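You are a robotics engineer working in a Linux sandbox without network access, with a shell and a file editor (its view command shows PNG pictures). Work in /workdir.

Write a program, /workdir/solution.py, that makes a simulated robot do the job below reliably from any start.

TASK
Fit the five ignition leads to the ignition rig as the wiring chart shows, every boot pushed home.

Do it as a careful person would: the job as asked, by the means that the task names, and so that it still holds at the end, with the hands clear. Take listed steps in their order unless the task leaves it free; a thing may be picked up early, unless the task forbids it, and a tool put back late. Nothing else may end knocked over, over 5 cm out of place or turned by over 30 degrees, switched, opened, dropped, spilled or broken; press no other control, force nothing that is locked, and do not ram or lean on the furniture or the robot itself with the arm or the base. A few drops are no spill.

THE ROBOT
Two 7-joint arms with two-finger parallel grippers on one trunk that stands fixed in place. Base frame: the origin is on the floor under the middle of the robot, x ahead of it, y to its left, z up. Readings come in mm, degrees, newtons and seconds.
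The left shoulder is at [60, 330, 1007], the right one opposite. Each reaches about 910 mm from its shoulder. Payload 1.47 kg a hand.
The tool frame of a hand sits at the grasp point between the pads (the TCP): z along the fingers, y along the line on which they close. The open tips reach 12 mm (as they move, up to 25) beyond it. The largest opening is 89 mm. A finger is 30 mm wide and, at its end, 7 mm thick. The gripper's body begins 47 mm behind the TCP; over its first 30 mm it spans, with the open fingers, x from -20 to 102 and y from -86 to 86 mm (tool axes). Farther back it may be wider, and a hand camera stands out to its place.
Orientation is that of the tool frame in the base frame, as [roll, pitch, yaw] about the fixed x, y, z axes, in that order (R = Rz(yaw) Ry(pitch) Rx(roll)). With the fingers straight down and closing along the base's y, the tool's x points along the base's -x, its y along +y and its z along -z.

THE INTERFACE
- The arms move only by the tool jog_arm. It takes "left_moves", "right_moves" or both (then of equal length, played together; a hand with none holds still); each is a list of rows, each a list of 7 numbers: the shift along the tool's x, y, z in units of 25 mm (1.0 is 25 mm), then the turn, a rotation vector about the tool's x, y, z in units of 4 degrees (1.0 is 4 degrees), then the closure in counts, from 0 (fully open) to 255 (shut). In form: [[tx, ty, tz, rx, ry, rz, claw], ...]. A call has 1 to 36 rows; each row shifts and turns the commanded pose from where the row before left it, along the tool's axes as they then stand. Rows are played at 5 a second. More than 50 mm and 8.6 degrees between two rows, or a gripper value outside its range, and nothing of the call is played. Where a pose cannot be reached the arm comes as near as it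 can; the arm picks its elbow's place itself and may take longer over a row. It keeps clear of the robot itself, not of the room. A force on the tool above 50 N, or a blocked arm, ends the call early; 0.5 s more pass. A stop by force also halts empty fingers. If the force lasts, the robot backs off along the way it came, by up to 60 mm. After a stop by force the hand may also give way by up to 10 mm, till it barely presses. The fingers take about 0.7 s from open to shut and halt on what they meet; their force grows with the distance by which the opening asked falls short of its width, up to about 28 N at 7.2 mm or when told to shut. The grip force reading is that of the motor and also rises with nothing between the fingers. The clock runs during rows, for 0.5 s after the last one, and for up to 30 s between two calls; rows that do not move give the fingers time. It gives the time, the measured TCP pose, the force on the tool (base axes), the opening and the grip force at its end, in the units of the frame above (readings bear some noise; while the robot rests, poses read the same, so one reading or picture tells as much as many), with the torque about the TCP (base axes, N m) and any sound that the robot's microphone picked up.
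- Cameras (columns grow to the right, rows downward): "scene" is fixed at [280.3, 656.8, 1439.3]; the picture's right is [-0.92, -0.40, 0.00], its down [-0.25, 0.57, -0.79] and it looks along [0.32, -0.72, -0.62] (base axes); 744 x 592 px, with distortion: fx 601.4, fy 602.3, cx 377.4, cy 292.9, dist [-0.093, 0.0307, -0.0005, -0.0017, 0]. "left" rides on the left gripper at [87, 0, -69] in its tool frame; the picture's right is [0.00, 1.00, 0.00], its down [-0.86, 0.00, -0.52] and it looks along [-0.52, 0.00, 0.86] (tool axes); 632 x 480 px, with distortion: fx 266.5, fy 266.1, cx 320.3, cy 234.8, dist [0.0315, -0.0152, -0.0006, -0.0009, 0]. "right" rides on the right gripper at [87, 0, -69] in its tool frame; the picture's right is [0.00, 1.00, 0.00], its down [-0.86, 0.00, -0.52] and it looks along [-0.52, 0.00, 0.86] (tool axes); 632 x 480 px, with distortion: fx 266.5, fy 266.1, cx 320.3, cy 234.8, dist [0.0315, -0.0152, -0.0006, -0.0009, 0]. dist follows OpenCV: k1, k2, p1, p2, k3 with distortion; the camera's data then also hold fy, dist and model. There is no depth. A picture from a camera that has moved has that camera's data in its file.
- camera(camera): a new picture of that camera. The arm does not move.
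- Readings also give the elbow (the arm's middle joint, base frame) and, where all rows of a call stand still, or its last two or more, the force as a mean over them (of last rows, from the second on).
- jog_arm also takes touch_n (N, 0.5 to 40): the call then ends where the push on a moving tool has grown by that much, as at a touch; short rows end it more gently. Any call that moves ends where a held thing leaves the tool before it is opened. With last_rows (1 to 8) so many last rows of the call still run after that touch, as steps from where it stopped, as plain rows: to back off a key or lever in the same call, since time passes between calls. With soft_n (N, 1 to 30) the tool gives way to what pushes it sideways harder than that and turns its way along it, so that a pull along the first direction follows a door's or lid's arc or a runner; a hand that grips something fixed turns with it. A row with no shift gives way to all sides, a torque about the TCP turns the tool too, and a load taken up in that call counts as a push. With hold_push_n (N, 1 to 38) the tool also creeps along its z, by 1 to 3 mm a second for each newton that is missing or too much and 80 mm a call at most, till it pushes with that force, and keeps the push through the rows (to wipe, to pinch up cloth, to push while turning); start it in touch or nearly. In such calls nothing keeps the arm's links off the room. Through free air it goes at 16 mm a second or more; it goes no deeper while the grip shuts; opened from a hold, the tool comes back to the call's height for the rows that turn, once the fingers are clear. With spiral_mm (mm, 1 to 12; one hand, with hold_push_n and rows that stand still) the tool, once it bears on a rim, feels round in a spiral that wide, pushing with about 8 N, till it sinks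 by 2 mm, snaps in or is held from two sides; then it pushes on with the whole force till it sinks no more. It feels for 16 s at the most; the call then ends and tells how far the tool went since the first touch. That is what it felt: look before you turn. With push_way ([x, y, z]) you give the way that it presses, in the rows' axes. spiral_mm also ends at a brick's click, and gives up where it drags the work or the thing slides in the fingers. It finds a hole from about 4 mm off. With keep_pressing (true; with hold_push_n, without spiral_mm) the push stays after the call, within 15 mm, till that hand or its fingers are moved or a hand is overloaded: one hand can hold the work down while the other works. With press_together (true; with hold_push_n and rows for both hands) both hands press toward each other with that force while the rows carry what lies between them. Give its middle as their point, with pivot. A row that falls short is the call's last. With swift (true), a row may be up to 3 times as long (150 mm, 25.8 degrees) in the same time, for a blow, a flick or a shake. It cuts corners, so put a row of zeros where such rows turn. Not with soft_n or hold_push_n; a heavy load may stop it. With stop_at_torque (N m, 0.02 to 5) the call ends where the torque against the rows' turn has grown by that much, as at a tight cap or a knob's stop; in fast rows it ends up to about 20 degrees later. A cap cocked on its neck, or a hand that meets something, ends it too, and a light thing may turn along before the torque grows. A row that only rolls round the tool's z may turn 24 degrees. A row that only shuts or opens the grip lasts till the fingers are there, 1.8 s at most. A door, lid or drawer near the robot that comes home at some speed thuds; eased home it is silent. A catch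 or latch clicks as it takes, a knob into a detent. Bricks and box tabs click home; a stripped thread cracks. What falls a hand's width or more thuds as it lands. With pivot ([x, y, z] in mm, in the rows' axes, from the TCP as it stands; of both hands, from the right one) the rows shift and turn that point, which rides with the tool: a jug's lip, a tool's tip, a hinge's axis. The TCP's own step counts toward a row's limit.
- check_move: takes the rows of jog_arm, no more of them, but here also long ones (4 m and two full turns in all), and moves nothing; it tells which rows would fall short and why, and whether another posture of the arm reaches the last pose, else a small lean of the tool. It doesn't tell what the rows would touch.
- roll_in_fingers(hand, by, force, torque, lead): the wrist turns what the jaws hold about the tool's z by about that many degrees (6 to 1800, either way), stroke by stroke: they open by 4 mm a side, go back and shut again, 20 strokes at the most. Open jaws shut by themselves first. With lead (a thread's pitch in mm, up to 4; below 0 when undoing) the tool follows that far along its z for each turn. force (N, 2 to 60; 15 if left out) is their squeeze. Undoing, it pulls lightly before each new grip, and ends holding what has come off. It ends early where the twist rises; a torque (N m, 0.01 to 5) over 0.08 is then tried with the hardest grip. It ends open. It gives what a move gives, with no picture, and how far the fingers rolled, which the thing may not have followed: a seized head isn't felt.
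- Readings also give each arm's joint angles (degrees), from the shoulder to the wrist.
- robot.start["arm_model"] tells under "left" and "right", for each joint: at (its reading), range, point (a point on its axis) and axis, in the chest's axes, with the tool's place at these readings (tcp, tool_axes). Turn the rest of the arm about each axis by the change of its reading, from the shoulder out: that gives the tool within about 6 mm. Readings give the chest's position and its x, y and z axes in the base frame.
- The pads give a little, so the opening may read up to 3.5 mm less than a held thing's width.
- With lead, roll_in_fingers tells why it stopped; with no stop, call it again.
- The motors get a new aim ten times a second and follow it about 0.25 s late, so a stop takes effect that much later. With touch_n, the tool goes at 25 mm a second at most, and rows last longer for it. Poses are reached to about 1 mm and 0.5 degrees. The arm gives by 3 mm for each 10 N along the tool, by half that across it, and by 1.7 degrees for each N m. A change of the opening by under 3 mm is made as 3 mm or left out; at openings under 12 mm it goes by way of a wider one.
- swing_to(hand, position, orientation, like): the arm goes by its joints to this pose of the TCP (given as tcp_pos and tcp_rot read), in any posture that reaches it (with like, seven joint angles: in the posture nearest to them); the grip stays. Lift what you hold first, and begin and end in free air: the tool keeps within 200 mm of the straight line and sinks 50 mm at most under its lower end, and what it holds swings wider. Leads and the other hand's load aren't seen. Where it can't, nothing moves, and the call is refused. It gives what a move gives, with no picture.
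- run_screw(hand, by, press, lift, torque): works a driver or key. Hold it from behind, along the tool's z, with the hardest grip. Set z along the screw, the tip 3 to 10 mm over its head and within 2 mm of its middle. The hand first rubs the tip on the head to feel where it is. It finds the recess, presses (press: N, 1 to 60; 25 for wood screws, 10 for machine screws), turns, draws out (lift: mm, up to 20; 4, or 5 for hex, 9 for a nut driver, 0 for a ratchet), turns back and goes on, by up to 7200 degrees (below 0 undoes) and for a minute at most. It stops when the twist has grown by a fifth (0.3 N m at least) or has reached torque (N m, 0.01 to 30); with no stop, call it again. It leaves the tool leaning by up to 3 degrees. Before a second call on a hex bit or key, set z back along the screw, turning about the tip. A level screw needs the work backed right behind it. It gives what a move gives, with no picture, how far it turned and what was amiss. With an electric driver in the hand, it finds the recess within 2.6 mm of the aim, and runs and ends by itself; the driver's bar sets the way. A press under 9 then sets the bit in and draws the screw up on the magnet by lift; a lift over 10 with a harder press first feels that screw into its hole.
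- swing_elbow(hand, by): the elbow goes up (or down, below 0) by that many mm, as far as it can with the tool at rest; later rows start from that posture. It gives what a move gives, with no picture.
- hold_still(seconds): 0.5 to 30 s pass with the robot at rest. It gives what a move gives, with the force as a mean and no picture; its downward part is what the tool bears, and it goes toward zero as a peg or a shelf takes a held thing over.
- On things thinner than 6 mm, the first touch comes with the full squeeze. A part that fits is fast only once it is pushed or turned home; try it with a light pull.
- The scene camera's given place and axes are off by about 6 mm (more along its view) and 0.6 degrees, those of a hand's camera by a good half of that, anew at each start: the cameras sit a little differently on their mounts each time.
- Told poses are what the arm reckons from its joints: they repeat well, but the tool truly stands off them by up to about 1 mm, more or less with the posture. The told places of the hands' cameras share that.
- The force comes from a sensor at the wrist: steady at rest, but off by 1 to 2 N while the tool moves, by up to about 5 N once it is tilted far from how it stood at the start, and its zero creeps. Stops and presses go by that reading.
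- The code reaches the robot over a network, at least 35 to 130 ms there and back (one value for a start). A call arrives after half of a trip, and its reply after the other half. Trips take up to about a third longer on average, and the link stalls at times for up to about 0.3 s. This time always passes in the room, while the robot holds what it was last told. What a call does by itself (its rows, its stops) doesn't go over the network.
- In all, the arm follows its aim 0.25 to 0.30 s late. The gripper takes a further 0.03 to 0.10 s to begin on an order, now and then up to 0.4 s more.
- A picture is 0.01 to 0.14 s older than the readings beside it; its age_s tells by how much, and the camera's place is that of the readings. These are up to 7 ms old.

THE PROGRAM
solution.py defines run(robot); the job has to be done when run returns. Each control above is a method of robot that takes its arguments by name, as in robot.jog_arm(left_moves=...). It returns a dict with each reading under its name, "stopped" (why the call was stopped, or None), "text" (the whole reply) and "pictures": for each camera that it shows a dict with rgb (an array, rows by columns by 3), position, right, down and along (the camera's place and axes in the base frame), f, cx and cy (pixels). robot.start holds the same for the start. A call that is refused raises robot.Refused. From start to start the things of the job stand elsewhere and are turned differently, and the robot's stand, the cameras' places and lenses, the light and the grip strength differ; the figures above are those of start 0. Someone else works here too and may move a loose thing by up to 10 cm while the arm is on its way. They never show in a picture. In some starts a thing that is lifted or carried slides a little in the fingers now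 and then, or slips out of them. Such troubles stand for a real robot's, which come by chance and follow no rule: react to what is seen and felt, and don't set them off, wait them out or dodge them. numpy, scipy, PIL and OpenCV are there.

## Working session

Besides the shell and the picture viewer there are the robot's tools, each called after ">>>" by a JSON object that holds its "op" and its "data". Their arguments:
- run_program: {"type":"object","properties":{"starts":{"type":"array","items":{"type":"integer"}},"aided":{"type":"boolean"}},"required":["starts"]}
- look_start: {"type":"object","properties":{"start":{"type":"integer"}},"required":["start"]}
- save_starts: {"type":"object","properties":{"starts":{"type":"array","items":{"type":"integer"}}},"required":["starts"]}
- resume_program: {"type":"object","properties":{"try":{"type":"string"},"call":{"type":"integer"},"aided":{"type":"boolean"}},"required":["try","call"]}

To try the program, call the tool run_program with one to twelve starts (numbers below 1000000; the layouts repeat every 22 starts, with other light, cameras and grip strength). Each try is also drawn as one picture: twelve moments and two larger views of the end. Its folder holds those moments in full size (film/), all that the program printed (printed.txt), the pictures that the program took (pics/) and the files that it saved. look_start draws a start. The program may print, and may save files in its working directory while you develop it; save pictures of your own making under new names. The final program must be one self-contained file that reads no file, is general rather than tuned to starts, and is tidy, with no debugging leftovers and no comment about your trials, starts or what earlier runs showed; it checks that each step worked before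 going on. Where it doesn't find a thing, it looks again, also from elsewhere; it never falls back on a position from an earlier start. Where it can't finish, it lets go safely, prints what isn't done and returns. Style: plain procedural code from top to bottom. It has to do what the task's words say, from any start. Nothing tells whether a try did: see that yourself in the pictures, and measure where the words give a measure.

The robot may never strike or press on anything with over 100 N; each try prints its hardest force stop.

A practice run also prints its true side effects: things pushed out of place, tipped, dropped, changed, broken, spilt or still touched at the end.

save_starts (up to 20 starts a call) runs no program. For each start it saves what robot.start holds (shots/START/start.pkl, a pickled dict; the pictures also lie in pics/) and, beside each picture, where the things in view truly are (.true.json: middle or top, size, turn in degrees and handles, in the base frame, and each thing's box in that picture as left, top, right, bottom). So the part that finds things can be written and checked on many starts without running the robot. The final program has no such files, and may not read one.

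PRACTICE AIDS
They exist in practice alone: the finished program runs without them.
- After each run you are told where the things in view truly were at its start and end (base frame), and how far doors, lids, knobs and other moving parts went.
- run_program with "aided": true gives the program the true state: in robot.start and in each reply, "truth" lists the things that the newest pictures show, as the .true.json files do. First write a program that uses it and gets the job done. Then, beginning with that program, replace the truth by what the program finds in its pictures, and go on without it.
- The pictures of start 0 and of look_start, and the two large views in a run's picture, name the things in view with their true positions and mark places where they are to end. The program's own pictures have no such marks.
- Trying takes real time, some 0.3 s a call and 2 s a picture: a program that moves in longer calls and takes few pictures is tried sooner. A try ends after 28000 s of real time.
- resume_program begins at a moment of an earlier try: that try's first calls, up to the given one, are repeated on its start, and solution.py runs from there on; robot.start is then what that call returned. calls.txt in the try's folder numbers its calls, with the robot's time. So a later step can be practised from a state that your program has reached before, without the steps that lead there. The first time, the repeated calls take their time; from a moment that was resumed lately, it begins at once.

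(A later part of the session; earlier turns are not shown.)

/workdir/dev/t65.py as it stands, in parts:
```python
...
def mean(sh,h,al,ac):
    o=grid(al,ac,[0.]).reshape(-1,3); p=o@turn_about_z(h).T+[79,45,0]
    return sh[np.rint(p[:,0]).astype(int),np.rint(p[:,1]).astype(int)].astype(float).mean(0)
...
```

```bash
cd /workdir && cat src/h_plan.py src/j_run.py
```

```text
# ---------------------------------------------------------------- choosing how to hold

def hand_for(colour, side):
    """The left hand serves the cylinder head; the right one the distributor and the coil."""
    return side if colour == "red" else "right"


def reach_to_spare(job, hand, pose):
    """How much farther the arm could go at this pose, without overstretching or crossing to the other arm's side."""
    place, axes = pose
    wrist = job.rig[0] + (place - WRIST_BEHIND * axes[:, 2]) @ job.rig[1].T - SHOULDER * [1.0, SIDE[hand], 1.0]
    along = wrist @ job.rig[1] @ axes[:, 2]
    return np.minimum(WRIST_REACH - np.hypot(along, np.sqrt(length(wrist) ** 2 - along ** 2) - WRIST_OFFSET),
                      100.0 + SIDE[hand] * (place[..., 1] - 110.0))


def gripper_points(opening):
    """Points on the gripper's outline in the tool's frame: fingers and their links, camera and motor."""
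    levels = np.arange(-60.0, 26.0, 5.0)
    widths = opening / 2 + np.interp(levels, [-53, -43, -35, -25, -10, 5, 25], [53, 49, 35, 28, 15, 8, 7])
    parts = [grid(np.linspace(-1, 1, 5) * (15.0 if z > -15 else 20.0), [-width, width], [z])
             for z, width in zip(levels, widths)]
    parts += [grid(np.linspace(20, 102, 7), np.linspace(-30, 30, 5), [-47.0]),
              grid([-50.0], np.linspace(-35, 35, 6), [-70.0, -110.0])]
    return np.vstack([part.reshape(-1, 3) for part in parts])


def clearance(pose, opening, sockets):
    """How far the gripper stays from the rig and from boots that sit in these sockets."""
    boxes = RIG_BOXES + [(mouth(socket) + [-45, -8, -60], mouth(socket) + [0, 8, 7]) for socket in sockets]
    points = pose[0] + gripper_points(opening) @ pose[1].T
    return min(length(np.maximum(np.maximum(low - points, points - high), 0.0)).min() for low, high in boxes)


def under_loops(points, sockets):
    """How deep points lie under the loops of cable that hang from these sockets; below 0 a hand can work there."""
    ys, (x, y, _) = [SOCKETS[socket] for socket in sockets], np.moveaxis(points, -1, 0)
    across = np.minimum(y - min(ys, default=np.inf) + 45.0, max(ys, default=0.0) + 55.0 - y)
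    return across - 0.8 * np.maximum(-120.0 - x, 0.0)


def draw_path(image, points, value, thickness):
    cv2.polylines(image, [np.stack(cells_of(points)[::-1], -1).astype(np.int32)], False, value, thickness)


def height_map(job, shares, boots):
    """How high things stand above the bench in each cell of its map. Cable among the loops may hang high up."""
    cable = np.where(under_loops(grid(MAP_X, MAP_Y, [BENCH]), job.seated) > 20.0, 30.0, 2.0 * CABLE.radius)
    heights = np.maximum(cable * (shares[..., RED] + shares[..., BLUE] > 0.5),
                         16.0 * (cv2.blur(shares[..., BROWN], (3, 3)) > 0.6))
    for boot in boots:
        draw_path(heights, point_on(boot, np.array([[boot.kind.front], [boot.kind.tip - 5.0]])), 13.0, 9)
    return heights


def grasp_on(hand, part, along, lean, roll, heights):
    """A grasp on a boot or a piece of cable, as deep as the bench and the things beside the part allow.

    Its depth is how far the fingertips pass the part's axis; its offset is the part's centre in the tool's frame.
    The hand is turned half round if its wrist cannot point the way that the part does.
    """
    turn = 180.0 * (abs(wrap(part.heading - (135.0 if part.kind == CABLE else 78.0) * SIDE[hand])) > 90.0)
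    axes = tool_axes(part.heading + turn, lean + (-part.pitch if turn else part.pitch), roll)
    point, opening = point_on(part, along), 2 * part.kind.radius + 7.0
    depth = 6.5
    fingertip, rib = (15.0, [1.5, 4.0, 6.5], 0.0), (10.0, [10.0, 14.0, 18.0], RIB_START)
    for sign, (spread, widths, rise) in itertools.product((-1.0, 1.0), (fingertip, rib)):
        underside = grid(np.linspace(-spread, spread, 16), sign * (opening / 2 + np.array(widths)), [-rise])
        corners = underside.reshape(-1, 3) @ axes.T + point
        room = np.sort(corners[:, 2] - BENCH - heights[cells_of(corners)])
        depth = min(depth, (room[2] - 1.2) / -axes[2, 2])
    place = point - axes[:, 2] * (FINGER_LENGTH - depth)
    return SimpleNamespace(hand=hand, part=part, along=along, turn=turn, lean=lean, roll=roll, opening=opening,
                           depth=depth, pose=(place, axes), offset=(part.centre - place) @ axes, socket=None)


def pose_holding(grasp, centre, heading, roll=0.0):
    """The tool pose that puts the held part level at this place."""
    axes = tool_axes(heading + grasp.turn, grasp.lean, roll)
    return centre - axes @ grasp.offset, axes


def home_pose(job, grasp, socket, least_reach=20.0):
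    """The most upright tool pose with the held boot home in this socket; None if the arm cannot get there."""
    poses = [pose_holding(grasp, mouth(socket) - grasp.part.kind.front * AHEAD, 0.0, -SIDE[grasp.hand] * roll)
             for roll in np.arange(0.0, 25.0, 4.0)]
    poses = [pose for pose in poses if reach_to_spare(job, grasp.hand, pose) > least_reach
             and clearance(pose, grasp.opening - 4.0, job.seated - {socket}) > 0.5]
    return max(poses, key=lambda pose: min(reach_to_spare(job, grasp.hand, pose), 20.0), default=None)


def best_grasp(job, hand, part, heights, socket=None):
    """The best way for a hand to take a part, or None. Given a socket, it must serve to push the boot in there."""
    rolls = [0.0, -7.0, 7.0, -14.0, 14.0, -21.0, 21.0, -28.0, 28.0]
    if socket:
        options, least = itertools.product([0.0, -4.0], [0.0, 5.0, 10.0, -15.0], rolls[:5]), 2.0
    elif part.kind == CABLE:
        options, least = [(0.0, 0.0, 0.0)], 2.0
    else:
        options, least = itertools.product([0.0, -8.0, 9.0, 18.0], [0.0, 10.0, -15.0], rolls), -1.5
    grasps = []
    for shift, lean, roll in options:
        grasp = grasp_on(hand, part, part.kind.grip + shift, lean, roll, heights)
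        grasp.cost = (abs(shift) + 1.5 * abs(lean) + 0.5 * abs(roll)) / 20.0 + max(5.5 - grasp.depth, 0.0) / 4.0
        grasps.append(grasp)
    for grasp in sorted(grasps, key=lambda grasp: grasp.cost):
        if (grasp.depth > least and reach_to_spare(job, hand, grasp.pose) > 15.0
                and clearance(grasp.pose, grasp.opening, job.seated) > 3.0
                and (not socket or home_pose(job, grasp, socket))):
            return grasp
    return None


def failures_at(job, part):
    return sum(length(part.centre[:2] - place[:2]) < 12.0 for place in job.failures)


def fitting_grasps(job, lead, sockets):
    """Grasps, by side, on those of a lead's boots that can go straight from where they lie into their sockets."""
    grasps = {side: best_grasp(job, hand_for(lead.colour, side), boot, job.heights, sockets[side])
              for side, boot in lead.ends.items() if not failures_at(job, boot)}
    return {side: grasp for side, grasp in grasps.items() if grasp}


# ---------------------------------------------------------------- choosing where to move a lead that lies badly

def awkwardness(job, hand, centres, headings, heights, loops):
    """How badly a boot would lie for this hand at each of these places, with loops at these sockets; 0 is best."""
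    x, y, _ = np.moveaxis(centres, -1, 0)
    bounds = (ramp(x, -95.0, -45.0) * ramp(y, -260.0, -215.0) * ramp(-y, -450.0, -410.0) + ramp(x, -50.0, 20.0)
              + ramp(-x, 215.0, 265.0) + ramp(y, 465.0, 505.0) + ramp(-y, 455.0, 495.0)
              + 1.5 * ramp(under_loops(centres, loops), -20.0, 20.0)
              + 0.25 * ramp(under_loops(centres, "D2"), -20.0, 40.0)
              + ramp(-reach_to_spare(job, hand, (centres + 18.0 * UP, tool_axes(0.0))), -40.0, 40.0))
    alongs, crowded = np.arange(-35.0, 26.0, 5.0), np.minimum(heights, 16.0)
    return (4.0 * bounds + 1.5 * patch_mean(crowded, centres, headings, alongs, np.arange(-21.0, 22.0, 3.0))
            + patch_mean(crowded, centres, headings, alongs, np.arange(-36.0, 37.0, 3.0))
            + 0.4 * patch_mean(crowded, centres, headings, np.arange(-140.0, -35.0, 5.0), np.arange(-9.0, 10.0, 3.0)))


def piece_of_cable(colour, place, heading):
    centre = np.r_[place[:2], BENCH + CABLE.radius]
    return SimpleNamespace(kind=CABLE, colour=colour, centre=centre, heading=heading, pitch=0.0)


def holds_on(job, lead, side):
    """Grasps on the boot at one end of a lead and on its cable, each with how far behind that boot it lies.

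    The blue lead is not held on the left of the loops, as it would wind round them on its way to the right.
    """
    hand, boot, path = hand_for(lead.colour, side), lead.ends.get(side), lead.path[::int(SIDE[side])]
    free = ((job.shares[..., CHANNEL[lead.colour]][cells_of(path)] > 0.5) & (path[:, 0] > FRONT_EDGE + 15.0)
            & (under_loops(path, job.seated) < 0.0))
    parts = [(boot, 0.0)] if boot else []
    parts += [(piece_of_cable(lead.colour, path[index], heading_of(path[index - 3] - path[index + 3])),
               36.0 + index * PATH_STEP) for index in range(5, int(0.6 * len(path)), 2) if free[index]]
    holds = []
    for part, behind in parts:
        grasp = best_grasp(job, hand, part, job.heights)
        if grasp and not (lead.colour == "blue" and job.seated and part.centre[1] > 0.0):
            grasp.behind = behind
            grasp.cost += 10.0 * failures_at(job, part)
            holds.append(grasp)
    return holds


def pieces_at_edge(job, hand, colour, leads):
    """Pieces of a cable that runs over the bench's front edge and is not one of these leads, the best to take first."""
    crossings = grid([FRONT_EDGE], np.arange(-420.0, 500.0), [BENCH])
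    for lead in leads:
        crossings = crossings[distances(crossings, lead.path) > 12.0]
    headings = SIDE[hand] * np.arange(116.0, 225.0, 4.0)
    seen = np.array([patch_mean(job.shares[..., CHANNEL[colour]], crossings, np.full(len(crossings), heading),
                                np.arange(-44.0, -3.0, 2.0), [-2.5, 0.0, 2.5]) for heading in headings])
    heading, crossing = np.unravel_index(seen.argmax(), seen.shape)
    log('   EDGE', round(seen.max(), 2), crossings[crossing], headings[heading])  #DEV
    pieces = [piece_of_cable(colour, crossings[crossing] - back * direction(headings[heading]), headings[heading])
              for back in (24.0, 37.0, 11.0, 50.0) if seen.max() > 0.45]
    return sorted(pieces, key=lambda piece: failures_at(job, piece))


def best_shift_of(job, lead, bad_sides, loops, anchor=None):
    """The best way to drag a lead so that the boots on its bad sides come to lie well, and the others still do.

    One end is carried to a new place. The stiff cable pulls or pushes the other along, unless that sits in the
    anchor socket.
    """
    others = job.heights.copy()
    draw_path(others, lead.path, 0.0, 13)
    for boot in lead.ends.values():
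        draw_path(others, point_on(boot, np.array([[boot.kind.tail], [boot.kind.tip]])), 0.0, 25)
    spots = grid(np.arange(-260.0, 1.0, 10.0), np.arange(-480.0, 491.0, 10.0), [BENCH]).reshape(-1, 3)
    best = SimpleNamespace(cost=np.inf)
    for side, far_side in (HANDS, HANDS[::-1]):
        holds = holds_on(job, lead, side) if side in lead.ends or not anchor else []
        if not holds:
            continue
        grasp = min(holds, key=lambda grasp: grasp.cost + grasp.behind / 70.0)
        behind, path = grasp.behind, lead.path[::-int(SIDE[side])] * [1.0, 1.0, 0.0] + BENCH * UP
        far, near = (path[end] + 36.0 * unit(path[end] - path[inner]) for end, inner in ((0, 3), (-1, -4)))
        headings = heading_of(spots - path[len(path) // 3])
        places = spots - behind * direction(headings)
        costs = (grasp.cost + behind / 70.0 + length(spots - near) / 250.0
                 + awkwardness(job, grasp.hand, spots, headings, others, loops))
        too_far = reach_to_spare(job, grasp.hand, (places + 120.0 * UP, tool_axes(0.0))) < 15.0
        costs[(length(spots - near) < 25.0) | too_far] = np.inf
        if anchor:
            costs += 10.0 * ramp(length(spots - mouth(anchor)), SPAN[lead.colour] - 70.0, SPAN[lead.colour] - 20.0)
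        else:
            pull = length(spots - far) - SPAN[lead.colour]
            courses = unit(spots - near)
            closest = near + np.clip(courses @ (far - near), 0.0, length(spots - near))[:, None] * courses
            push = np.maximum(length(near - far) - length(closest - far) - 10.0, 0.0)
            passed = path[np.clip(pull / 2 / PATH_STEP, 0, len(path) - 1).astype(int)]
            followed = np.where(pull[:, None] > 0.0, spots + SPAN[lead.colour] * unit(passed - spots),
                                far + 0.8 * push[:, None] * unit(far - spots))
            far_hand = hand_for(lead.colour, far_side)
            after = awkwardness(job, far_hand, followed, heading_of(passed - spots), others, loops)
            stays = length(followed - far) < (30.0 if far_side in bad_sides else 10.0)
            left_bad = 0.0 if far_side not in bad_sides else 12.0 if side in bad_sides else np.inf
            costs += np.where(stays, left_bad, 0.7 + np.minimum(after, 10.0)) + 6.0 * ramp(push, 0.0, 150.0)
        index = costs.argmin()
        if costs[index] < best.cost:
            sideways = abs((places[index] - grasp.part.centre) @ direction(grasp.part.heading + 90.0))
            best = SimpleNamespace(cost=costs[index], grasp=grasp, place=places[index], heading=headings[index],
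                                   height=BENCH + min(38.0 + 0.4 * sideways + 0.5 * behind, 130.0))
    return best


def feeding_shift(job):
    """A short shift that works the blue lead out from under the loops, holding its cable in a gap between them."""
    blue, headings = blurred(job.shares[..., BLUE], 2.0), np.arange(-160.0, -19.0, 5.0)
    room = cv2.distanceTransform((job.shares[..., RED] < 0.5).astype(np.uint8), cv2.DIST_L2, 3)
    places, best = grid(MAP_X, MAP_Y, [BENCH])[::2, ::2][blue[::2, ::2] > 0.8], SimpleNamespace(cost=np.inf)
    places = places[(under_loops(places, job.seated) > 0.0) & (places[:, 0] < 0.0)]
    for place in places:
        seen = patch_mean(blue, place, headings, np.arange(-16.0, 17.0, 2.0), [0.0])
        piece = piece_of_cable("blue", place, headings[seen.argmax()])
        travel = min(room[cells_of(place - 6.0 * LEFT)], 50.0)
        cost = 22.0 - travel / 6.0 - 3.0 * seen.max() + 10.0 * failures_at(job, piece)
        grasp = cost < best.cost and best_grasp(job, "left" if place[1] > 150.0 else "right", piece, job.heights)
        if grasp:
            way = heading_of(OPEN_BENCH - place)
            turn = np.clip(wrap(way - heading_of(places[places[:, 1].argmin()] - 30.0 * LEFT - place)), -25.0, 25.0)
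            best = SimpleNamespace(cost=cost, grasp=grasp, place=place + max(travel, 20.0) * direction(way),
                                   heading=piece.heading + turn, height=BENCH + 28.0)
    return best


def spot_aside(job, grasp, anchors):
    """A free place and a heading for the held end of a lead, such that its cable does not spring off the bench."""
    side, span = SIDE[grasp.hand], SPAN[grasp.part.colour]
    y, heading = (SOCKETS[min(anchors)] + side * 0.73 * span, 75.0) if anchors else (125.0 + side * 260.0, 96.0)
    spots = grid(np.arange(-160.0, -109.0, 10.0), y + np.array([-15.0, 0.0, 15.0]), [BENCH]).reshape(-1, 3)
    costs = awkwardness(job, grasp.hand, spots, np.full(len(spots), heading * side), job.heights, job.seated)
    return spots[costs.argmin()], heading * side + grasp.turn


# ---------------------------------------------------------------- the job

def loose_leads(job, views):
    """The leads that have a boot lying on the bench."""
    job.shares = bench_map(views)
    boots = [boot for boot in find_boots(job.shares)
             if not (boot.centre[0] > -50.0 and abs(direction(boot.heading)[0]) > 0.85
                     and any(abs(boot.centre[1] - SOCKETS[socket]) < 35.0 for socket in job.seated))]
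    job.heights = height_map(job, job.shares, boots)
    leads = find_leads(job.shares, boots)
    for lead in leads:
        lead.buried = leads_above(job.shares, lead, leads)
    return leads


def covered_sides(lead, loops):
    """The sides on which these loops would keep a hand from a lead's boot.

    The blue lead is drawn out by its right end, so only that counts. That end must also leave the nook beside the coil,
    as soon as no other lead lies on it and at the latest before tower D is taken.
    """
    if lead.colour == "red":
        return {side for side, boot in lead.ends.items() if under_loops(boot.centre, loops) > 0.0}
    deepest = 60.0 if lead.buried > 0.5 and "D" not in loops else -55.0
    return {"right"} if under_loops(lead.path[-1], RED_SOCKETS) > deepest else set()


def blue_shift(job, leads):
    """The best way to bring the blue lead, whole or in the parts that are seen of it, to the right of the red loops."""
    shifts = [best_shift_of(job, lead, {"left"}, RED_SOCKETS) for lead in leads] + [feeding_shift(job)]
    return min(shifts, key=lambda shift: shift.cost)


def clearing_shift(job, lead, loops):
    if lead.colour == "blue":
        return blue_shift(job, [lead])
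    return best_shift_of(job, lead, covered_sides(lead, loops), loops)


def has_strayed(job, lead):
    """Whether one end of a lead lies out of sight on the rig or hangs over the bench's front edge."""
    x, y, _ = lead.path[job.shares[..., CHANNEL[lead.colour]][cells_of(lead.path)] > 0.5].T
    return len(lead.ends) == 1 and (np.sum((x > 10.0) & (y > -180.0) & (y < 385.0)) > 8 or np.any(x < FRONT_EDGE - 4.0))


def touches(lead, points, gap):
    return distances(points_of(lead), points).min() < gap


def red_choices(job, sockets, leads):
    """Things (cost, action, its arguments) that could be done next toward fitting a red lead, the topmost first.

    A lead is fitted once both its boots can be taken and its loop will cover no other boot; until then leads are
    shifted. The longer that goes on, the more is left to chance, so that no fruitless shift is repeated for ever.
    """
    def weariness():
        return 0.5 * job.shifts + max(job.shifts + job.setbacks - 3, 0) * job.chance.random()

    loops = job.seated | set(sockets.values())
    covered = [(lead, clearing_shift(job, lead, loops)) for lead in leads if covered_sides(lead, loops)]
    for lead in leads:
        burden = 3.5 * min(lead.buried, 1.3) - lead.path[:, 0].mean() / 100.0
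        if lead.colour == "blue":
            reds = [other for other in leads if other.colour == "red"]
            if lead.path[-1, 1] > -350.0 and any(touches(lead, points_of(other), 14.0) for other in reds):
                shift = clearing_shift(job, lead, loops)
                yield burden - 0.7 + 0.15 * shift.cost + weariness(), shift_lead, shift
            continue
        grasps = fitting_grasps(job, lead, sockets)
        blocked = [boot for side, boot in lead.ends.items() if side not in grasps or lead.buried > 0.5]
        freeing = [clearing_shift(job, other, loops) for other in leads if other.colour == "blue"
                   and other.buried < 0.5 and any(touches(other, boot.centre[None], 26.0) for boot in blocked)]
        shifts = [shift for other, shift in covered if other is not lead]
        burden += len(shifts)
        if len(grasps) == 2:
            yield burden + 4.0 * len(shifts + freeing), fit_red, sockets, grasps
        else:
            shifts = [best_shift_of(job, lead, set(HANDS) - set(grasps), loops)]
            for grasp in filter(None, (best_grasp(job, hand, boot, job.heights) for hand, boot in lead.ends.items())):
                cost = -4.0 if has_strayed(job, lead) else burden + 1.3
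                yield cost + 2.0 * failures_at(job, grasp.part) + weariness(), hoist, grasp
        for shift in shifts + freeing:
            yield burden + 0.15 * shift.cost + weariness(), shift_lead, shift


def start_red(job, sockets, leads):
    choices = list(red_choices(job, sockets, leads))
    for c in choices: log('   CHOICE', round(c[0], 1), c[1].__name__, *([c[3]['left'].part.centre[:2]] if c[1] is fit_red else [c[2].part.centre[:2]] if c[1] is hoist else [round(c[2].cost, 1)] + ([c[2].grasp.part.centre[:2], c[2].place[:2]] if c[2].cost < np.inf else [])))  #DEV
    cost, action, *arguments = min(choices, key=lambda choice: choice[0], default=(np.inf, None))
    if cost == np.inf:
        raise Setback("no red lead can be taken")
    action(job, *arguments)


def start_blue(job, sockets, leads):
    """Draw the blue lead out to the right of the red loops, and from there plug its left end into the distributor."""
    for lead in leads:
        grasp = fitting_grasps(job, lead, sockets).get("left")
        if grasp and under_loops(grasp.part.centre, job.seated) < (10.0 if job.shifts < 3 else 60.0):
            return fit_blue(job, sockets["left"], grasp, lead)
    shift = blue_shift(job, leads)
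    if shift.cost == np.inf:
        raise Setback("the blue lead cannot be taken")
    return shift_lead(job, shift)


def possible_ends(job, leads, kind):
    """The boots of this kind, each as a lead of its own, that may be the half fitted lead's loose end; likeliest first.

    That end has no partner on the bench (counts 1), and it does not lie where another lead's boot lay (counts 2).
    """
    ends = [SimpleNamespace(colour=lead.colour, ends={side: boot}, path=lead.path, likelihood=(len(lead.ends) == 1)
                            + 2 * all(length(boot.centre[:2] - place[:2]) > 15.0 for place in job.strangers))
            for lead in leads for side, boot in lead.ends.items() if boot.kind == kind]
    return sorted(ends, key=lambda end: -end.likelihood)


def finish_lead(job, colour, sockets, leads):
    """Fit the loose end of a lead whose other end is in. If that keeps failing, unplug it and lay it out afresh."""
    fixed, side = HANDS if sockets["left"] in job.seated else HANDS[::-1]
    hand, socket = hand_for(colour, side), sockets[side]
    job.tries[socket] += 1
    if job.tries[socket] > 7:
        log('   UNPLUG', sockets[fixed])  #DEV
        job.tries[socket] = 0
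        return unplug(job, hand_for(colour, fixed), sockets[fixed], colour)
    overhang = pieces_at_edge(job, hand, colour, [lead for lead in leads if len(lead.ends) == 2])
    for lead in possible_ends(job, leads, kind_for(socket)):
        if lead.likelihood > (2 if overhang and colour == "red" else 0):
            for grasp in fitting_grasps(job, lead, dict.fromkeys(HANDS, socket)).values():
                return fit_red(job, sockets, {side: grasp}) if colour == "red" else fit_blue(job, socket, grasp, lead)
            shift = best_shift_of(job, lead, set(lead.ends), job.seated, anchor=sockets[fixed])
            if shift.cost < np.inf:
                return shift_lead(job, shift)
    for grasp in filter(None, (best_grasp(job, hand, piece, job.heights) for piece in overhang if colour == "blue")):
        return fetch(job, grasp, sockets[fixed])
    job.tries[socket] += 3
    raise Setback(f"the loose end for socket {socket} cannot be taken")


def check_sockets(job, views):
    """Forget boots that are not in their sockets after all. Gives how far those stand out that are not surely home."""
    outs = {socket: standing_out(views, socket) for socket in job.seated}
    log('   OUT', outs)  #DEV
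    job.seated = {socket for socket, out in outs.items() if out is not None}
    job.snapped &= job.seated
    return {socket: max(outs[socket], 0.0) for socket in sorted(job.seated)
            if outs[socket] > 3.0 or socket not in job.snapped}


def next_step(job, plan):
    """Look at everything and do the next thing that is needed. False if nothing is left to do."""
    views = survey(job)
    for socket, out in check_sockets(job, views).items():
        if job.pushes[socket] < 3:
            log('   REPUSH', socket, out)  #DEV
            job.pushes[socket] += 1
            hand = "left" if socket.isdigit() else "right"
            take_seated(job, hand, socket, "red" if socket in RED_SOCKETS else "blue", out)
            push_home(job, hand, socket)
            release(job, hand)
            if out < 1.5:
                job.snapped.add(socket)
            return True
    for colour, sockets in plan:
        fitted = len(job.seated & set(sockets.values()))
        if fitted < 2:
            job.sockets, leads = sockets, loose_leads(job, views)
            log('STEP', colour, *sockets.values(), fitted, 't', job.reading['t']); log_leads(job, leads)  #DEV
            if fitted:
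                finish_lead(job, colour, sockets, [lead for lead in leads if lead.colour == colour])
                return True
            job.strangers = [boot.centre for lead in leads for boot in lead.ends.values()]
            if colour == "red":
                start_red(job, sockets, leads)
            else:
                start_blue(job, sockets, [lead for lead in leads if lead.colour == colour])
            return True
    return False


def let_go(job):
    while job.held:
        with contextlib.suppress(Setback):
            put_away(job, min(job.held))


def fit_leads(job):
    """Work through the leads, the innermost loop first and the blue lead last."""
    wiring = sorted(read_chart(job), key=lambda pair: SOCKETS[pair[1]])
    plan = [("red", {"left": cylinder, "right": tower}) for tower, cylinder in wiring]
    plan.append(("blue", {"left": "middle", "right": "coil"}))
    for _ in range(MOST_STEPS):
        try:
            if not next_step(job, plan):
                return
            job.setbacks = 0
        except (Setback, job.robot.Refused) as setback:
            log('SETBACK', setback)  #DEV
            print(f"Trying again, as {setback}.")
            let_go(job)
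            job.setbacks += 1
            if job.setbacks >= MOST_SETBACKS:
                break
    raise Stuck("too many tries have failed")


def run(robot):
    job = SimpleNamespace(robot=robot, reading=robot.start, rig=(SEARCH_MIDDLE, np.eye(3)),
                          opening={hand: FULL_OPENING for hand in HANDS},
                          camera_error={hand: np.zeros(6) for hand in HANDS},
                          held={}, seated=set(), snapped=set(), shares=None, heights=None, sockets={},
                          failures=[], strangers=[], snaps=0, shifts=0, setbacks=0,
                          tries=Counter(), pushes=Counter(), chance=np.random.default_rng(0))
    try:
        calibrate(job, find_rig(job))
        fit_leads(job)
    except (Stuck, robot.Refused) as trouble:
        print(f"Giving up: {trouble}.")
        with contextlib.suppress(robot.Refused):
            let_go(job)
            for hand in HANDS:
                withdraw(job, hand)
    missing = [socket for socket in SOCKETS if socket not in job.snapped]
    print(f"Not done: no boot is surely home in {', '.join(missing)}." if missing else "All five leads are fitted.")
```

>>> {"op": "save_starts", "data": {"starts": [170,82,122,120,204,205,206,207,208,209,210,211,212,213,214,215,216,217,218,219]}}

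```text
shots/170: start.pkl, pics/000_scene.true.json, pics/000_right.true.json, pics/000_left.true.json
shots/82: start.pkl, pics/000_scene.true.json, pics/000_right.true.json, pics/000_left.true.json
shots/122: start.pkl, pics/000_scene.true.json, pics/000_right.true.json, pics/000_left.true.json
shots/120: start.pkl, pics/000_scene.true.json, pics/000_right.true.json, pics/000_left.true.json
shots/204: start.pkl, pics/000_scene.true.json, pics/000_right.true.json, pics/000_left.true.json
shots/205: start.pkl, pics/000_scene.true.json, pics/000_right.true.json, pics/000_left.true.json
shots/206: start.pkl, pics/000_scene.true.json, pics/000_right.true.json, pics/000_left.true.json
shots/207: start.pkl, pics/000_scene.true.json, pics/000_right.true.json, pics/000_left.true.json
shots/208: start.pkl, pics/000_scene.true.json, pics/000_right.true.json, pics/000_left.true.json
shots/209: start.pkl, pics/000_scene.true.json, pics/000_right.true.json, pics/000_left.true.json
shots/210: start.pkl, pics/000_scene.true.json, pics/000_right.true.json, pics/000_left.true.json
shots/211: start.pkl, pics/000_scene.true.json, pics/000_right.true.json, pics/000_left.true.json
shots/212: start.pkl, pics/000_scene.true.json, pics/000_right.true.json, pics/000_left.true.json
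shots/213: start.pkl, pics/000_scene.true.json, pics/000_right.true.json, pics/000_left.true.json
shots/214: start.pkl, pics/000_scene.true.json, pics/000_right.true.json, pics/000_left.true.json
shots/215: start.pkl, pics/000_scene.true.json, pics/000_right.true.json, pics/000_left.true.json
shots/216: start.pkl, pics/000_scene.true.json, pics/000_right.true.json, pics/000_left.true.json
shots/217: start.pkl, pics/000_scene.true.json, pics/000_right.true.json, pics/000_left.true.json
shots/218: start.pkl, pics/000_scene.true.json, pics/000_right.true.json, pics/000_left.true.json
shots/219: start.pkl, pics/000_scene.true.json, pics/000_right.true.json, pics/000_left.true.json
```

>>> {"op": "save_starts", "data": {"starts": [220,221,222,223,224,225,226,227,228,229,230,231,232,233,234,235,236,237,238,239]}}

```text
shots/220: start.pkl, pics/000_scene.true.json, pics/000_right.true.json, pics/000_left.true.json
shots/221: start.pkl, pics/000_scene.true.json, pics/000_right.true.json, pics/000_left.true.json
shots/222: start.pkl, pics/000_scene.true.json, pics/000_right.true.json, pics/000_left.true.json
shots/223: start.pkl, pics/000_scene.true.json, pics/000_right.true.json, pics/000_left.true.json
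shots/224: start.pkl, pics/000_scene.true.json, pics/000_right.true.json, pics/000_left.true.json
shots/225: start.pkl, pics/000_scene.true.json, pics/000_right.true.json, pics/000_left.true.json
shots/226: start.pkl, pics/000_scene.true.json, pics/000_right.true.json, pics/000_left.true.json
shots/227: start.pkl, pics/000_scene.true.json, pics/000_right.true.json, pics/000_left.true.json
shots/228: start.pkl, pics/000_scene.true.json, pics/000_right.true.json, pics/000_left.true.json
shots/229: start.pkl, pics/000_scene.true.json, pics/000_right.true.json, pics/000_left.true.json
shots/230: start.pkl, pics/000_scene.true.json, pics/000_right.true.json, pics/000_left.true.json
shots/231: start.pkl, pics/000_scene.true.json, pics/000_right.true.json, pics/000_left.true.json
shots/232: start.pkl, pics/000_scene.true.json, pics/000_right.true.json, pics/000_left.true.json
shots/233: start.pkl, pics/000_scene.true.json, pics/000_right.true.json, pics/000_left.true.json
shots/234: start.pkl, pics/000_scene.true.json, pics/000_right.true.json, pics/000_left.true.json
shots/235: start.pkl, pics/000_scene.true.json, pics/000_right.true.json, pics/000_left.true.json
shots/236: start.pkl, pics/000_scene.true.json, pics/000_right.true.json, pics/000_left.true.json
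shots/237: start.pkl, pics/000_scene.true.json, pics/000_right.true.json, pics/000_left.true.json
shots/238: start.pkl, pics/000_scene.true.json, pics/000_right.true.json, pics/000_left.true.json
shots/239: start.pkl, pics/000_scene.true.json, pics/000_right.true.json, pics/000_left.true.json
```

>>> {"op": "save_starts", "data": {"starts": [240,241,242,243,244,245,246,247,248,249,250,251,252,253,254,255,256,257,258,259]}}

```text
shots/240: start.pkl, pics/000_scene.true.json, pics/000_right.true.json, pics/000_left.true.json
shots/241: start.pkl, pics/000_scene.true.json, pics/000_right.true.json, pics/000_left.true.json
shots/242: start.pkl, pics/000_scene.true.json, pics/000_right.true.json, pics/000_left.true.json
shots/243: start.pkl, pics/000_scene.true.json, pics/000_right.true.json, pics/000_left.true.json
shots/244: start.pkl, pics/000_scene.true.json, pics/000_right.true.json, pics/000_left.true.json
shots/245: start.pkl, pics/000_scene.true.json, pics/000_right.true.json, pics/000_left.true.json
shots/246: start.pkl, pics/000_scene.true.json, pics/000_right.true.json, pics/000_left.true.json
shots/247: start.pkl, pics/000_scene.true.json, pics/000_right.true.json, pics/000_left.true.json
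shots/248: start.pkl, pics/000_scene.true.json, pics/000_right.true.json, pics/000_left.true.json
shots/249: start.pkl, pics/000_scene.true.json, pics/000_right.true.json, pics/000_left.true.json
shots/250: start.pkl, pics/000_scene.true.json, pics/000_right.true.json, pics/000_left.true.json
shots/251: start.pkl, pics/000_scene.true.json, pics/000_right.true.json, pics/000_left.true.json
shots/252: start.pkl, pics/000_scene.true.json, pics/000_right.true.json, pics/000_left.true.json
shots/253: start.pkl, pics/000_scene.true.json, pics/000_right.true.json, pics/000_left.true.json
shots/254: start.pkl, pics/000_scene.true.json, pics/000_right.true.json, pics/000_left.true.json
shots/255: start.pkl, pics/000_scene.true.json, pics/000_right.true.json, pics/000_left.true.json
shots/256: start.pkl, pics/000_scene.true.json, pics/000_right.true.json, pics/000_left.true.json
shots/257: start.pkl, pics/000_scene.true.json, pics/000_right.true.json, pics/000_left.true.json
shots/258: start.pkl, pics/000_scene.true.json, pics/000_right.true.json, pics/000_left.true.json
shots/259: start.pkl, pics/000_scene.true.json, pics/000_right.true.json, pics/000_left.true.json
```

>>> {"op": "save_starts", "data": {"starts": [260,261,262,263,264,265,266,267,268,269,270,271,272,273,274,275,276,277,278,279]}}

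```text
shots/260: start.pkl, pics/000_scene.true.json, pics/000_right.true.json, pics/000_left.true.json
shots/261: start.pkl, pics/000_scene.true.json, pics/000_right.true.json, pics/000_left.true.json
shots/262: start.pkl, pics/000_scene.true.json, pics/000_right.true.json, pics/000_left.true.json
shots/263: start.pkl, pics/000_scene.true.json, pics/000_right.true.json, pics/000_left.true.json
shots/264: start.pkl, pics/000_scene.true.json, pics/000_right.true.json, pics/000_left.true.json
shots/265: start.pkl, pics/000_scene.true.json, pics/000_right.true.json, pics/000_left.true.json
shots/266: start.pkl, pics/000_scene.true.json, pics/000_right.true.json, pics/000_left.true.json
shots/267: start.pkl, pics/000_scene.true.json, pics/000_right.true.json, pics/000_left.true.json
shots/268: start.pkl, pics/000_scene.true.json, pics/000_right.true.json, pics/000_left.true.json
shots/269: start.pkl, pics/000_scene.true.json, pics/000_right.true.json, pics/000_left.true.json
shots/270: start.pkl, pics/000_scene.true.json, pics/000_right.true.json, pics/000_left.true.json
shots/271: start.pkl, pics/000_scene.true.json, pics/000_right.true.json, pics/000_left.true.json
shots/272: start.pkl, pics/000_scene.true.json, pics/000_right.true.json, pics/000_left.true.json
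shots/273: start.pkl, pics/000_scene.true.json, pics/000_right.true.json, pics/000_left.true.json
shots/274: start.pkl, pics/000_scene.true.json, pics/000_right.true.json, pics/000_left.true.json
shots/275: start.pkl, pics/000_scene.true.json, pics/000_right.true.json, pics/000_left.true.json
shots/276: start.pkl, pics/000_scene.true.json, pics/000_right.true.json, pics/000_left.true.json
shots/277: start.pkl, pics/000_scene.true.json, pics/000_right.true.json, pics/000_left.true.json
shots/278: start.pkl, pics/000_scene.true.json, pics/000_right.true.json, pics/000_left.true.json
shots/279: start.pkl, pics/000_scene.true.json, pics/000_right.true.json, pics/000_left.true.json
```

>>> {"op": "save_starts", "data": {"starts": [280,281,282,283,284,285,286,287,288,289,290,291,292,293,294,295,296,297,298,299]}}

```text
shots/280: start.pkl, pics/000_scene.true.json, pics/000_right.true.json, pics/000_left.true.json
shots/281: start.pkl, pics/000_scene.true.json, pics/000_right.true.json, pics/000_left.true.json
shots/282: start.pkl, pics/000_scene.true.json, pics/000_right.true.json, pics/000_left.true.json
shots/283: start.pkl, pics/000_scene.true.json, pics/000_right.true.json, pics/000_left.true.json
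shots/284: start.pkl, pics/000_scene.true.json, pics/000_right.true.json, pics/000_left.true.json
shots/285: start.pkl, pics/000_scene.true.json, pics/000_right.true.json, pics/000_left.true.json
shots/286: start.pkl, pics/000_scene.true.json, pics/000_right.true.json, pics/000_left.true.json
shots/287: start.pkl, pics/000_scene.true.json, pics/000_right.true.json, pics/000_left.true.json
shots/288: start.pkl, pics/000_scene.true.json, pics/000_right.true.json, pics/000_left.true.json
shots/289: start.pkl, pics/000_scene.true.json, pics/000_right.true.json, pics/000_left.true.json
shots/290: start.pkl, pics/000_scene.true.json, pics/000_right.true.json, pics/000_left.true.json
shots/291: start.pkl, pics/000_scene.true.json, pics/000_right.true.json, pics/000_left.true.json
shots/292: start.pkl, pics/000_scene.true.json, pics/000_right.true.json, pics/000_left.true.json
shots/293: start.pkl, pics/000_scene.true.json, pics/000_right.true.json, pics/000_left.true.json
shots/294: start.pkl, pics/000_scene.true.json, pics/000_right.true.json, pics/000_left.true.json
shots/295: start.pkl, pics/000_scene.true.json, pics/000_right.true.json, pics/000_left.true.json
shots/296: start.pkl, pics/000_scene.true.json, pics/000_right.true.json, pics/000_left.true.json
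shots/297: start.pkl, pics/000_scene.true.json, pics/000_right.true.json, pics/000_left.true.json
shots/298: start.pkl, pics/000_scene.true.json, pics/000_right.true.json, pics/000_left.true.json
shots/299: start.pkl, pics/000_scene.true.json, pics/000_right.true.json, pics/000_left.true.json
```

>>> {"op": "save_starts", "data": {"starts": [300,301,302,303,304,305,306,307,308,309,310,311,312,313,314,315,316,317,318,319]}}

```text
shots/300: start.pkl, pics/000_scene.true.json, pics/000_right.true.json, pics/000_left.true.json
shots/301: start.pkl, pics/000_scene.true.json, pics/000_right.true.json, pics/000_left.true.json
shots/302: start.pkl, pics/000_scene.true.json, pics/000_right.true.json, pics/000_left.true.json
shots/303: start.pkl, pics/000_scene.true.json, pics/000_right.true.json, pics/000_left.true.json
shots/304: start.pkl, pics/000_scene.true.json, pics/000_right.true.json, pics/000_left.true.json
shots/305: start.pkl, pics/000_scene.true.json, pics/000_right.true.json, pics/000_left.true.json
shots/306: start.pkl, pics/000_scene.true.json, pics/000_right.true.json, pics/000_left.true.json
shots/307: start.pkl, pics/000_scene.true.json, pics/000_right.true.json, pics/000_left.true.json
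shots/308: start.pkl, pics/000_scene.true.json, pics/000_right.true.json, pics/000_left.true.json
shots/309: start.pkl, pics/000_scene.true.json, pics/000_right.true.json, pics/000_left.true.json
shots/310: start.pkl, pics/000_scene.true.json, pics/000_right.true.json, pics/000_left.true.json
shots/311: start.pkl, pics/000_scene.true.json, pics/000_right.true.json, pics/000_left.true.json
shots/312: start.pkl, pics/000_scene.true.json, pics/000_right.true.json, pics/000_left.true.json
shots/313: start.pkl, pics/000_scene.true.json, pics/000_right.true.json, pics/000_left.true.json
shots/314: start.pkl, pics/000_scene.true.json, pics/000_right.true.json, pics/000_left.true.json
shots/315: start.pkl, pics/000_scene.true.json, pics/000_right.true.json, pics/000_left.true.json
shots/316: start.pkl, pics/000_scene.true.json, pics/000_right.true.json, pics/000_left.true.json
shots/317: start.pkl, pics/000_scene.true.json, pics/000_right.true.json, pics/000_left.true.json
shots/318: start.pkl, pics/000_scene.true.json, pics/000_right.true.json, pics/000_left.true.json
shots/319: start.pkl, pics/000_scene.true.json, pics/000_right.true.json, pics/000_left.true.json
```

>>> {"op": "save_starts", "data": {"starts": [320,321,322,323,324,325,326,327,328,329,330,331,332,333,334,335,336,337,338,339]}}

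```text
shots/320: start.pkl, pics/000_scene.true.json, pics/000_right.true.json, pics/000_left.true.json
shots/321: start.pkl, pics/000_scene.true.json, pics/000_right.true.json, pics/000_left.true.json
shots/322: start.pkl, pics/000_scene.true.json, pics/000_right.true.json, pics/000_left.true.json
shots/323: start.pkl, pics/000_scene.true.json, pics/000_right.true.json, pics/000_left.true.json
shots/324: start.pkl, pics/000_scene.true.json, pics/000_right.true.json, pics/000_left.true.json
shots/325: start.pkl, pics/000_scene.true.json, pics/000_right.true.json, pics/000_left.true.json
shots/326: start.pkl, pics/000_scene.true.json, pics/000_right.true.json, pics/000_left.true.json
shots/327: start.pkl, pics/000_scene.true.json, pics/000_right.true.json, pics/000_left.true.json
shots/328: start.pkl, pics/000_scene.true.json, pics/000_right.true.json, pics/000_left.true.json
shots/329: start.pkl, pics/000_scene.true.json, pics/000_right.true.json, pics/000_left.true.json
shots/330: start.pkl, pics/000_scene.true.json, pics/000_right.true.json, pics/000_left.true.json
shots/331: start.pkl, pics/000_scene.true.json, pics/000_right.true.json, pics/000_left.true.json
shots/332: start.pkl, pics/000_scene.true.json, pics/000_right.true.json, pics/000_left.true.json
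shots/333: start.pkl, pics/000_scene.true.json, pics/000_right.true.json, pics/000_left.true.json
shots/334: start.pkl, pics/000_scene.true.json, pics/000_right.true.json, pics/000_left.true.json
shots/335: start.pkl, pics/000_scene.true.json, pics/000_right.true.json, pics/000_left.true.json
shots/336: start.pkl, pics/000_scene.true.json, pics/000_right.true.json, pics/000_left.true.json
shots/337: start.pkl, pics/000_scene.true.json, pics/000_right.true.json, pics/000_left.true.json
shots/338: start.pkl, pics/000_scene.true.json, pics/000_right.true.json, pics/000_left.true.json
shots/339: start.pkl, pics/000_scene.true.json, pics/000_right.true.json, pics/000_left.true.json
```

>>> {"op": "save_starts", "data": {"starts": [340,341,342,343,344,345,346,347,348,349,350,351,352,353,354,355,356,357,358,359]}}

```text
shots/340: start.pkl, pics/000_scene.true.json, pics/000_right.true.json, pics/000_left.true.json
shots/341: start.pkl, pics/000_scene.true.json, pics/000_right.true.json, pics/000_left.true.json
shots/342: start.pkl, pics/000_scene.true.json, pics/000_right.true.json, pics/000_left.true.json
shots/343: start.pkl, pics/000_scene.true.json, pics/000_right.true.json, pics/000_left.true.json
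shots/344: start.pkl, pics/000_scene.true.json, pics/000_right.true.json, pics/000_left.true.json
shots/345: start.pkl, pics/000_scene.true.json, pics/000_right.true.json, pics/000_left.true.json
shots/346: start.pkl, pics/000_scene.true.json, pics/000_right.true.json, pics/000_left.true.json
shots/347: start.pkl, pics/000_scene.true.json, pics/000_right.true.json, pics/000_left.true.json
shots/348: start.pkl, pics/000_scene.true.json, pics/000_right.true.json, pics/000_left.true.json
shots/349: start.pkl, pics/000_scene.true.json, pics/000_right.true.json, pics/000_left.true.json
shots/350: start.pkl, pics/000_scene.true.json, pics/000_right.true.json, pics/000_left.true.json
shots/351: start.pkl, pics/000_scene.true.json, pics/000_right.true.json, pics/000_left.true.json
shots/352: start.pkl, pics/000_scene.true.json, pics/000_right.true.json, pics/000_left.true.json
shots/353: start.pkl, pics/000_scene.true.json, pics/000_right.true.json, pics/000_left.true.json
shots/354: start.pkl, pics/000_scene.true.json, pics/000_right.true.json, pics/000_left.true.json
shots/355: start.pkl, pics/000_scene.true.json, pics/000_right.true.json, pics/000_left.true.json
shots/356: start.pkl, pics/000_scene.true.json, pics/000_right.true.json, pics/000_left.true.json
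shots/357: start.pkl, pics/000_scene.true.json, pics/000_right.true.json, pics/000_left.true.json
shots/358: start.pkl, pics/000_scene.true.json, pics/000_right.true.json, pics/000_left.true.json
shots/359: start.pkl, pics/000_scene.true.json, pics/000_right.true.json, pics/000_left.true.json
```

>>> {"op": "save_starts", "data": {"starts": [360,361,362,363,364,365,366,367,368,369,370,371,372,373,374,375,376,377,378,379]}}

```text
shots/360: start.pkl, pics/000_scene.true.json, pics/000_right.true.json, pics/000_left.true.json
shots/361: start.pkl, pics/000_scene.true.json, pics/000_right.true.json, pics/000_left.true.json
shots/362: start.pkl, pics/000_scene.true.json, pics/000_right.true.json, pics/000_left.true.json
shots/363: start.pkl, pics/000_scene.true.json, pics/000_right.true.json, pics/000_left.true.json
shots/364: start.pkl, pics/000_scene.true.json, pics/000_right.true.json, pics/000_left.true.json
shots/365: start.pkl, pics/000_scene.true.json, pics/000_right.true.json, pics/000_left.true.json
shots/366: start.pkl, pics/000_scene.true.json, pics/000_right.true.json, pics/000_left.true.json
shots/367: start.pkl, pics/000_scene.true.json, pics/000_right.true.json, pics/000_left.true.json
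shots/368: start.pkl, pics/000_scene.true.json, pics/000_right.true.json, pics/000_left.true.json
shots/369: start.pkl, pics/000_scene.true.json, pics/000_right.true.json, pics/000_left.true.json
shots/370: start.pkl, pics/000_scene.true.json, pics/000_right.true.json, pics/000_left.true.json
shots/371: start.pkl, pics/000_scene.true.json, pics/000_right.true.json, pics/000_left.true.json
shots/372: start.pkl, pics/000_scene.true.json, pics/000_right.true.json, pics/000_left.true.json
shots/373: start.pkl, pics/000_scene.true.json, pics/000_right.true.json, pics/000_left.true.json
shots/374: start.pkl, pics/000_scene.true.json, pics/000_right.true.json, pics/000_left.true.json
shots/375: start.pkl, pics/000_scene.true.json, pics/000_right.true.json, pics/000_left.true.json
shots/376: start.pkl, pics/000_scene.true.json, pics/000_right.true.json, pics/000_left.true.json
shots/377: start.pkl, pics/000_scene.true.json, pics/000_right.true.json, pics/000_left.true.json
shots/378: start.pkl, pics/000_scene.true.json, pics/000_right.true.json, pics/000_left.true.json
shots/379: start.pkl, pics/000_scene.true.json, pics/000_right.true.json, pics/000_left.true.json
```

>>> {"op": "save_starts", "data": {"starts": [380,381,382,383,384,385,386,387,388,389,390,391,392,393,394,395,396,397,398,399]}}

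```text
shots/380: start.pkl, pics/000_scene.true.json, pics/000_right.true.json, pics/000_left.true.json
shots/381: start.pkl, pics/000_scene.true.json, pics/000_right.true.json, pics/000_left.true.json
shots/382: start.pkl, pics/000_scene.true.json, pics/000_right.true.json, pics/000_left.true.json
shots/383: start.pkl, pics/000_scene.true.json, pics/000_right.true.json, pics/000_left.true.json
shots/384: start.pkl, pics/000_scene.true.json, pics/000_right.true.json, pics/000_left.true.json
shots/385: start.pkl, pics/000_scene.true.json, pics/000_right.true.json, pics/000_left.true.json
shots/386: start.pkl, pics/000_scene.true.json, pics/000_right.true.json, pics/000_left.true.json
shots/387: start.pkl, pics/000_scene.true.json, pics/000_right.true.json, pics/000_left.true.json
shots/388: start.pkl, pics/000_scene.true.json, pics/000_right.true.json, pics/000_left.true.json
shots/389: start.pkl, pics/000_scene.true.json, pics/000_right.true.json, pics/000_left.true.json
shots/390: start.pkl, pics/000_scene.true.json, pics/000_right.true.json, pics/000_left.true.json
shots/391: start.pkl, pics/000_scene.true.json, pics/000_right.true.json, pics/000_left.true.json
shots/392: start.pkl, pics/000_scene.true.json, pics/000_right.true.json, pics/000_left.true.json
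shots/393: start.pkl, pics/000_scene.true.json, pics/000_right.true.json, pics/000_left.true.json
shots/394: start.pkl, pics/000_scene.true.json, pics/000_right.true.json, pics/000_left.true.json
shots/395: start.pkl, pics/000_scene.true.json, pics/000_right.true.json, pics/000_left.true.json
shots/396: start.pkl, pics/000_scene.true.json, pics/000_right.true.json, pics/000_left.true.json
shots/397: start.pkl, pics/000_scene.true.json, pics/000_right.true.json, pics/000_left.true.json
shots/398: start.pkl, pics/000_scene.true.json, pics/000_right.true.json, pics/000_left.true.json
shots/399: start.pkl, pics/000_scene.true.json, pics/000_right.true.json, pics/000_left.true.json
```

```bash
cd /workdir/dev && df -h /workdir | tail -1 && cat > t74.py <<'E'
import numpy as np,cv2,glob,os,pickle
def stats(f):
    im=cv2.imread(f)[...,::-1].astype(np.float32)
    top=im[:300]; c=top.reshape(-1,3); m=(c.min(1)>np.maximum(40,0.7*c.max(1)))
    grey=np.median(c[m],0)
    g=im.mean(-1)
    # sharpness: peak gradient / step height at strong edges
    gx,gy=cv2.Sobel(g,cv2.CV_32F,1,0,ksize=1)/2,cv2.Sobel(g,cv2.CV_32F,0,1,ksize=1)/2
    mag=np.hypot(gx,gy); rng=cv2.dilate(g,np.ones((9,9)))-cv2.erode(g,np.ones((9,9)))
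    pk=(mag>=cv2.dilate(mag,np.ones((3,3))))&(rng>0.6*grey.mean())
    sharp=np.median(mag[pk]/rng[pk])
    d=g-cv2.GaussianBlur(g,(0,0),1.5); flat=(rng<30)[:300].ravel()&m
    noise=1.48*np.median(np.abs(d[:300].ravel()[flat]))
    return [sharp,noise,grey.mean(),grey[0]/grey[1],grey[2]/grey[1],(im.max(-1)>=254).mean()]
S={}
for d in glob.glob('/workdir/shots/*'):
    S[int(os.path.basename(d)),0]=[stats(d+f'/pics/000_{h}.png') for h in ('left','right')]
for d in sorted(glob.glob('/workdir/runs/*')):
    n=int(d.split('start')[1])
    if int(os.path.basename(d)[:3])>=16 and os.path.exists(d+'/pics/000_left.png') and (n,1) not in S and n>=66: S[n,1]=[stats(d+f'/pics/000_{h}.png') for h in ('left','right')]
pickle.dump(S,open('/tmp/stats.pkl','wb'))
names=['sharp','noise','bright','r/g','b/g','sat']
for i,nm in enumerate(names):
    for h in (0,1):
        for tried in (1,0):
            L=sorted((round(float(v[h][i]),2),k[0]) for k,v in S.items() if k[1]==tried and (tried or k[0]>=204))
            print(nm,'LR'[h],'tried' if tried else 'fresh',L[:3],'med',L[len(L)//2][0],L[-3:])
E
python3 t74.py
```

```text
/dev/vda        252G   12G   70G  15% /
sharp L tried [(0.27, 118), (0.28, 138), (0.28, 149)] med 0.35 [(0.39, 154), (0.4, 158), (0.4, 164)]
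sharp L fresh [(0.28, 227), (0.28, 252), (0.29, 249)] med 0.35 [(0.4, 303), (0.4, 368), (0.4, 379)]
sharp R tried [(0.28, 159), (0.28, 175), (0.29, 122)] med 0.34 [(0.37, 151), (0.37, 157), (0.37, 172)]
sharp R fresh [(0.28, 262), (0.28, 365), (0.29, 228)] med 0.34 [(0.39, 374), (0.4, 335), (0.4, 337)]
noise L tried [(0.78, 148), (0.79, 181), (0.8, 120)] med 1.26 [(2.18, 157), (2.18, 160), (2.2, 162)]
noise L fresh [(0.7, 227), (0.71, 260), (0.71, 264)] med 1.19 [(2.17, 298), (2.18, 283), (2.22, 251)]
noise R tried [(0.7, 153), (0.71, 186), (0.73, 203)] med 1.1 [(1.96, 174), (2.03, 159), (2.13, 154)]
noise R fresh [(0.7, 258), (0.71, 334), (0.71, 343)] med 1.22 [(2.14, 244), (2.16, 242), (2.19, 309)]
bright L tried [(119.0, 203), (138.0, 133), (138.33, 161)] med 162.0 [(194.67, 149), (197.33, 132), (205.67, 167)]
bright L fresh [(104.33, 377), (119.0, 370), (126.33, 317)] med 159.67 [(200.67, 286), (204.0, 342), (226.0, 382)]
bright R tried [(126.33, 153), (137.0, 152), (144.67, 173)] med 169.33 [(193.67, 130), (193.67, 189), (195.67, 163)]
bright R fresh [(130.33, 298), (133.33, 252), (135.33, 249)] med 168.33 [(205.67, 286), (206.67, 342), (208.33, 337)]
r/g L tried [(0.9, 138), (0.99, 116), (0.99, 135)] med 1.05 [(1.11, 153), (1.13, 161), (1.19, 150)]
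r/g L fresh [(0.95, 212), (0.99, 246), (0.99, 247)] med 1.05 [(1.11, 386), (1.17, 254), (1.19, 322)]
r/g R tried [(0.98, 170), (1.0, 116), (1.01, 118)] med 1.05 [(1.11, 125), (1.11, 163), (1.11, 168)]
r/g R fresh [(0.94, 347), (0.96, 290), (0.98, 212)] med 1.05 [(1.13, 331), (1.14, 336), (1.16, 296)]
b/g L tried [(0.9, 189), (0.92, 129), (0.92, 150)] med 0.96 [(1.03, 116), (1.04, 160), (1.07, 172)]
b/g L fresh [(0.89, 322), (0.9, 329), (0.91, 230)] med 0.96 [(1.03, 277), (1.03, 290), (1.03, 316)]
b/g R tried [(0.89, 123), (0.91, 203), (0.92, 125)] med 0.96 [(1.02, 144), (1.03, 164), (1.05, 172)]
b/g R fresh [(0.89, 296), (0.9, 258), (0.91, 276)] med 0.96 [(1.03, 379), (1.06, 290), (1.08, 347)]
sat L tried [(0.0, 116), (0.0, 117), (0.0, 118)] med 0.0 [(0.04, 169), (0.06, 145), (0.07, 167)]
sat L fresh [(0.0, 205), (0.0, 206), (0.0, 207)] med 0.0 [(0.06, 303), (0.06, 332), (0.09, 382)]
sat R tried [(0.0, 116), (0.0, 118), (0.0, 120)] med 0.01 [(0.06, 189), (0.07, 163), (0.08, 135)]
sat R fresh [(0.0, 204), (0.0, 206), (0.0, 209)] med 0.01 [(0.08, 322), (0.1, 205), (0.13, 337)]
```

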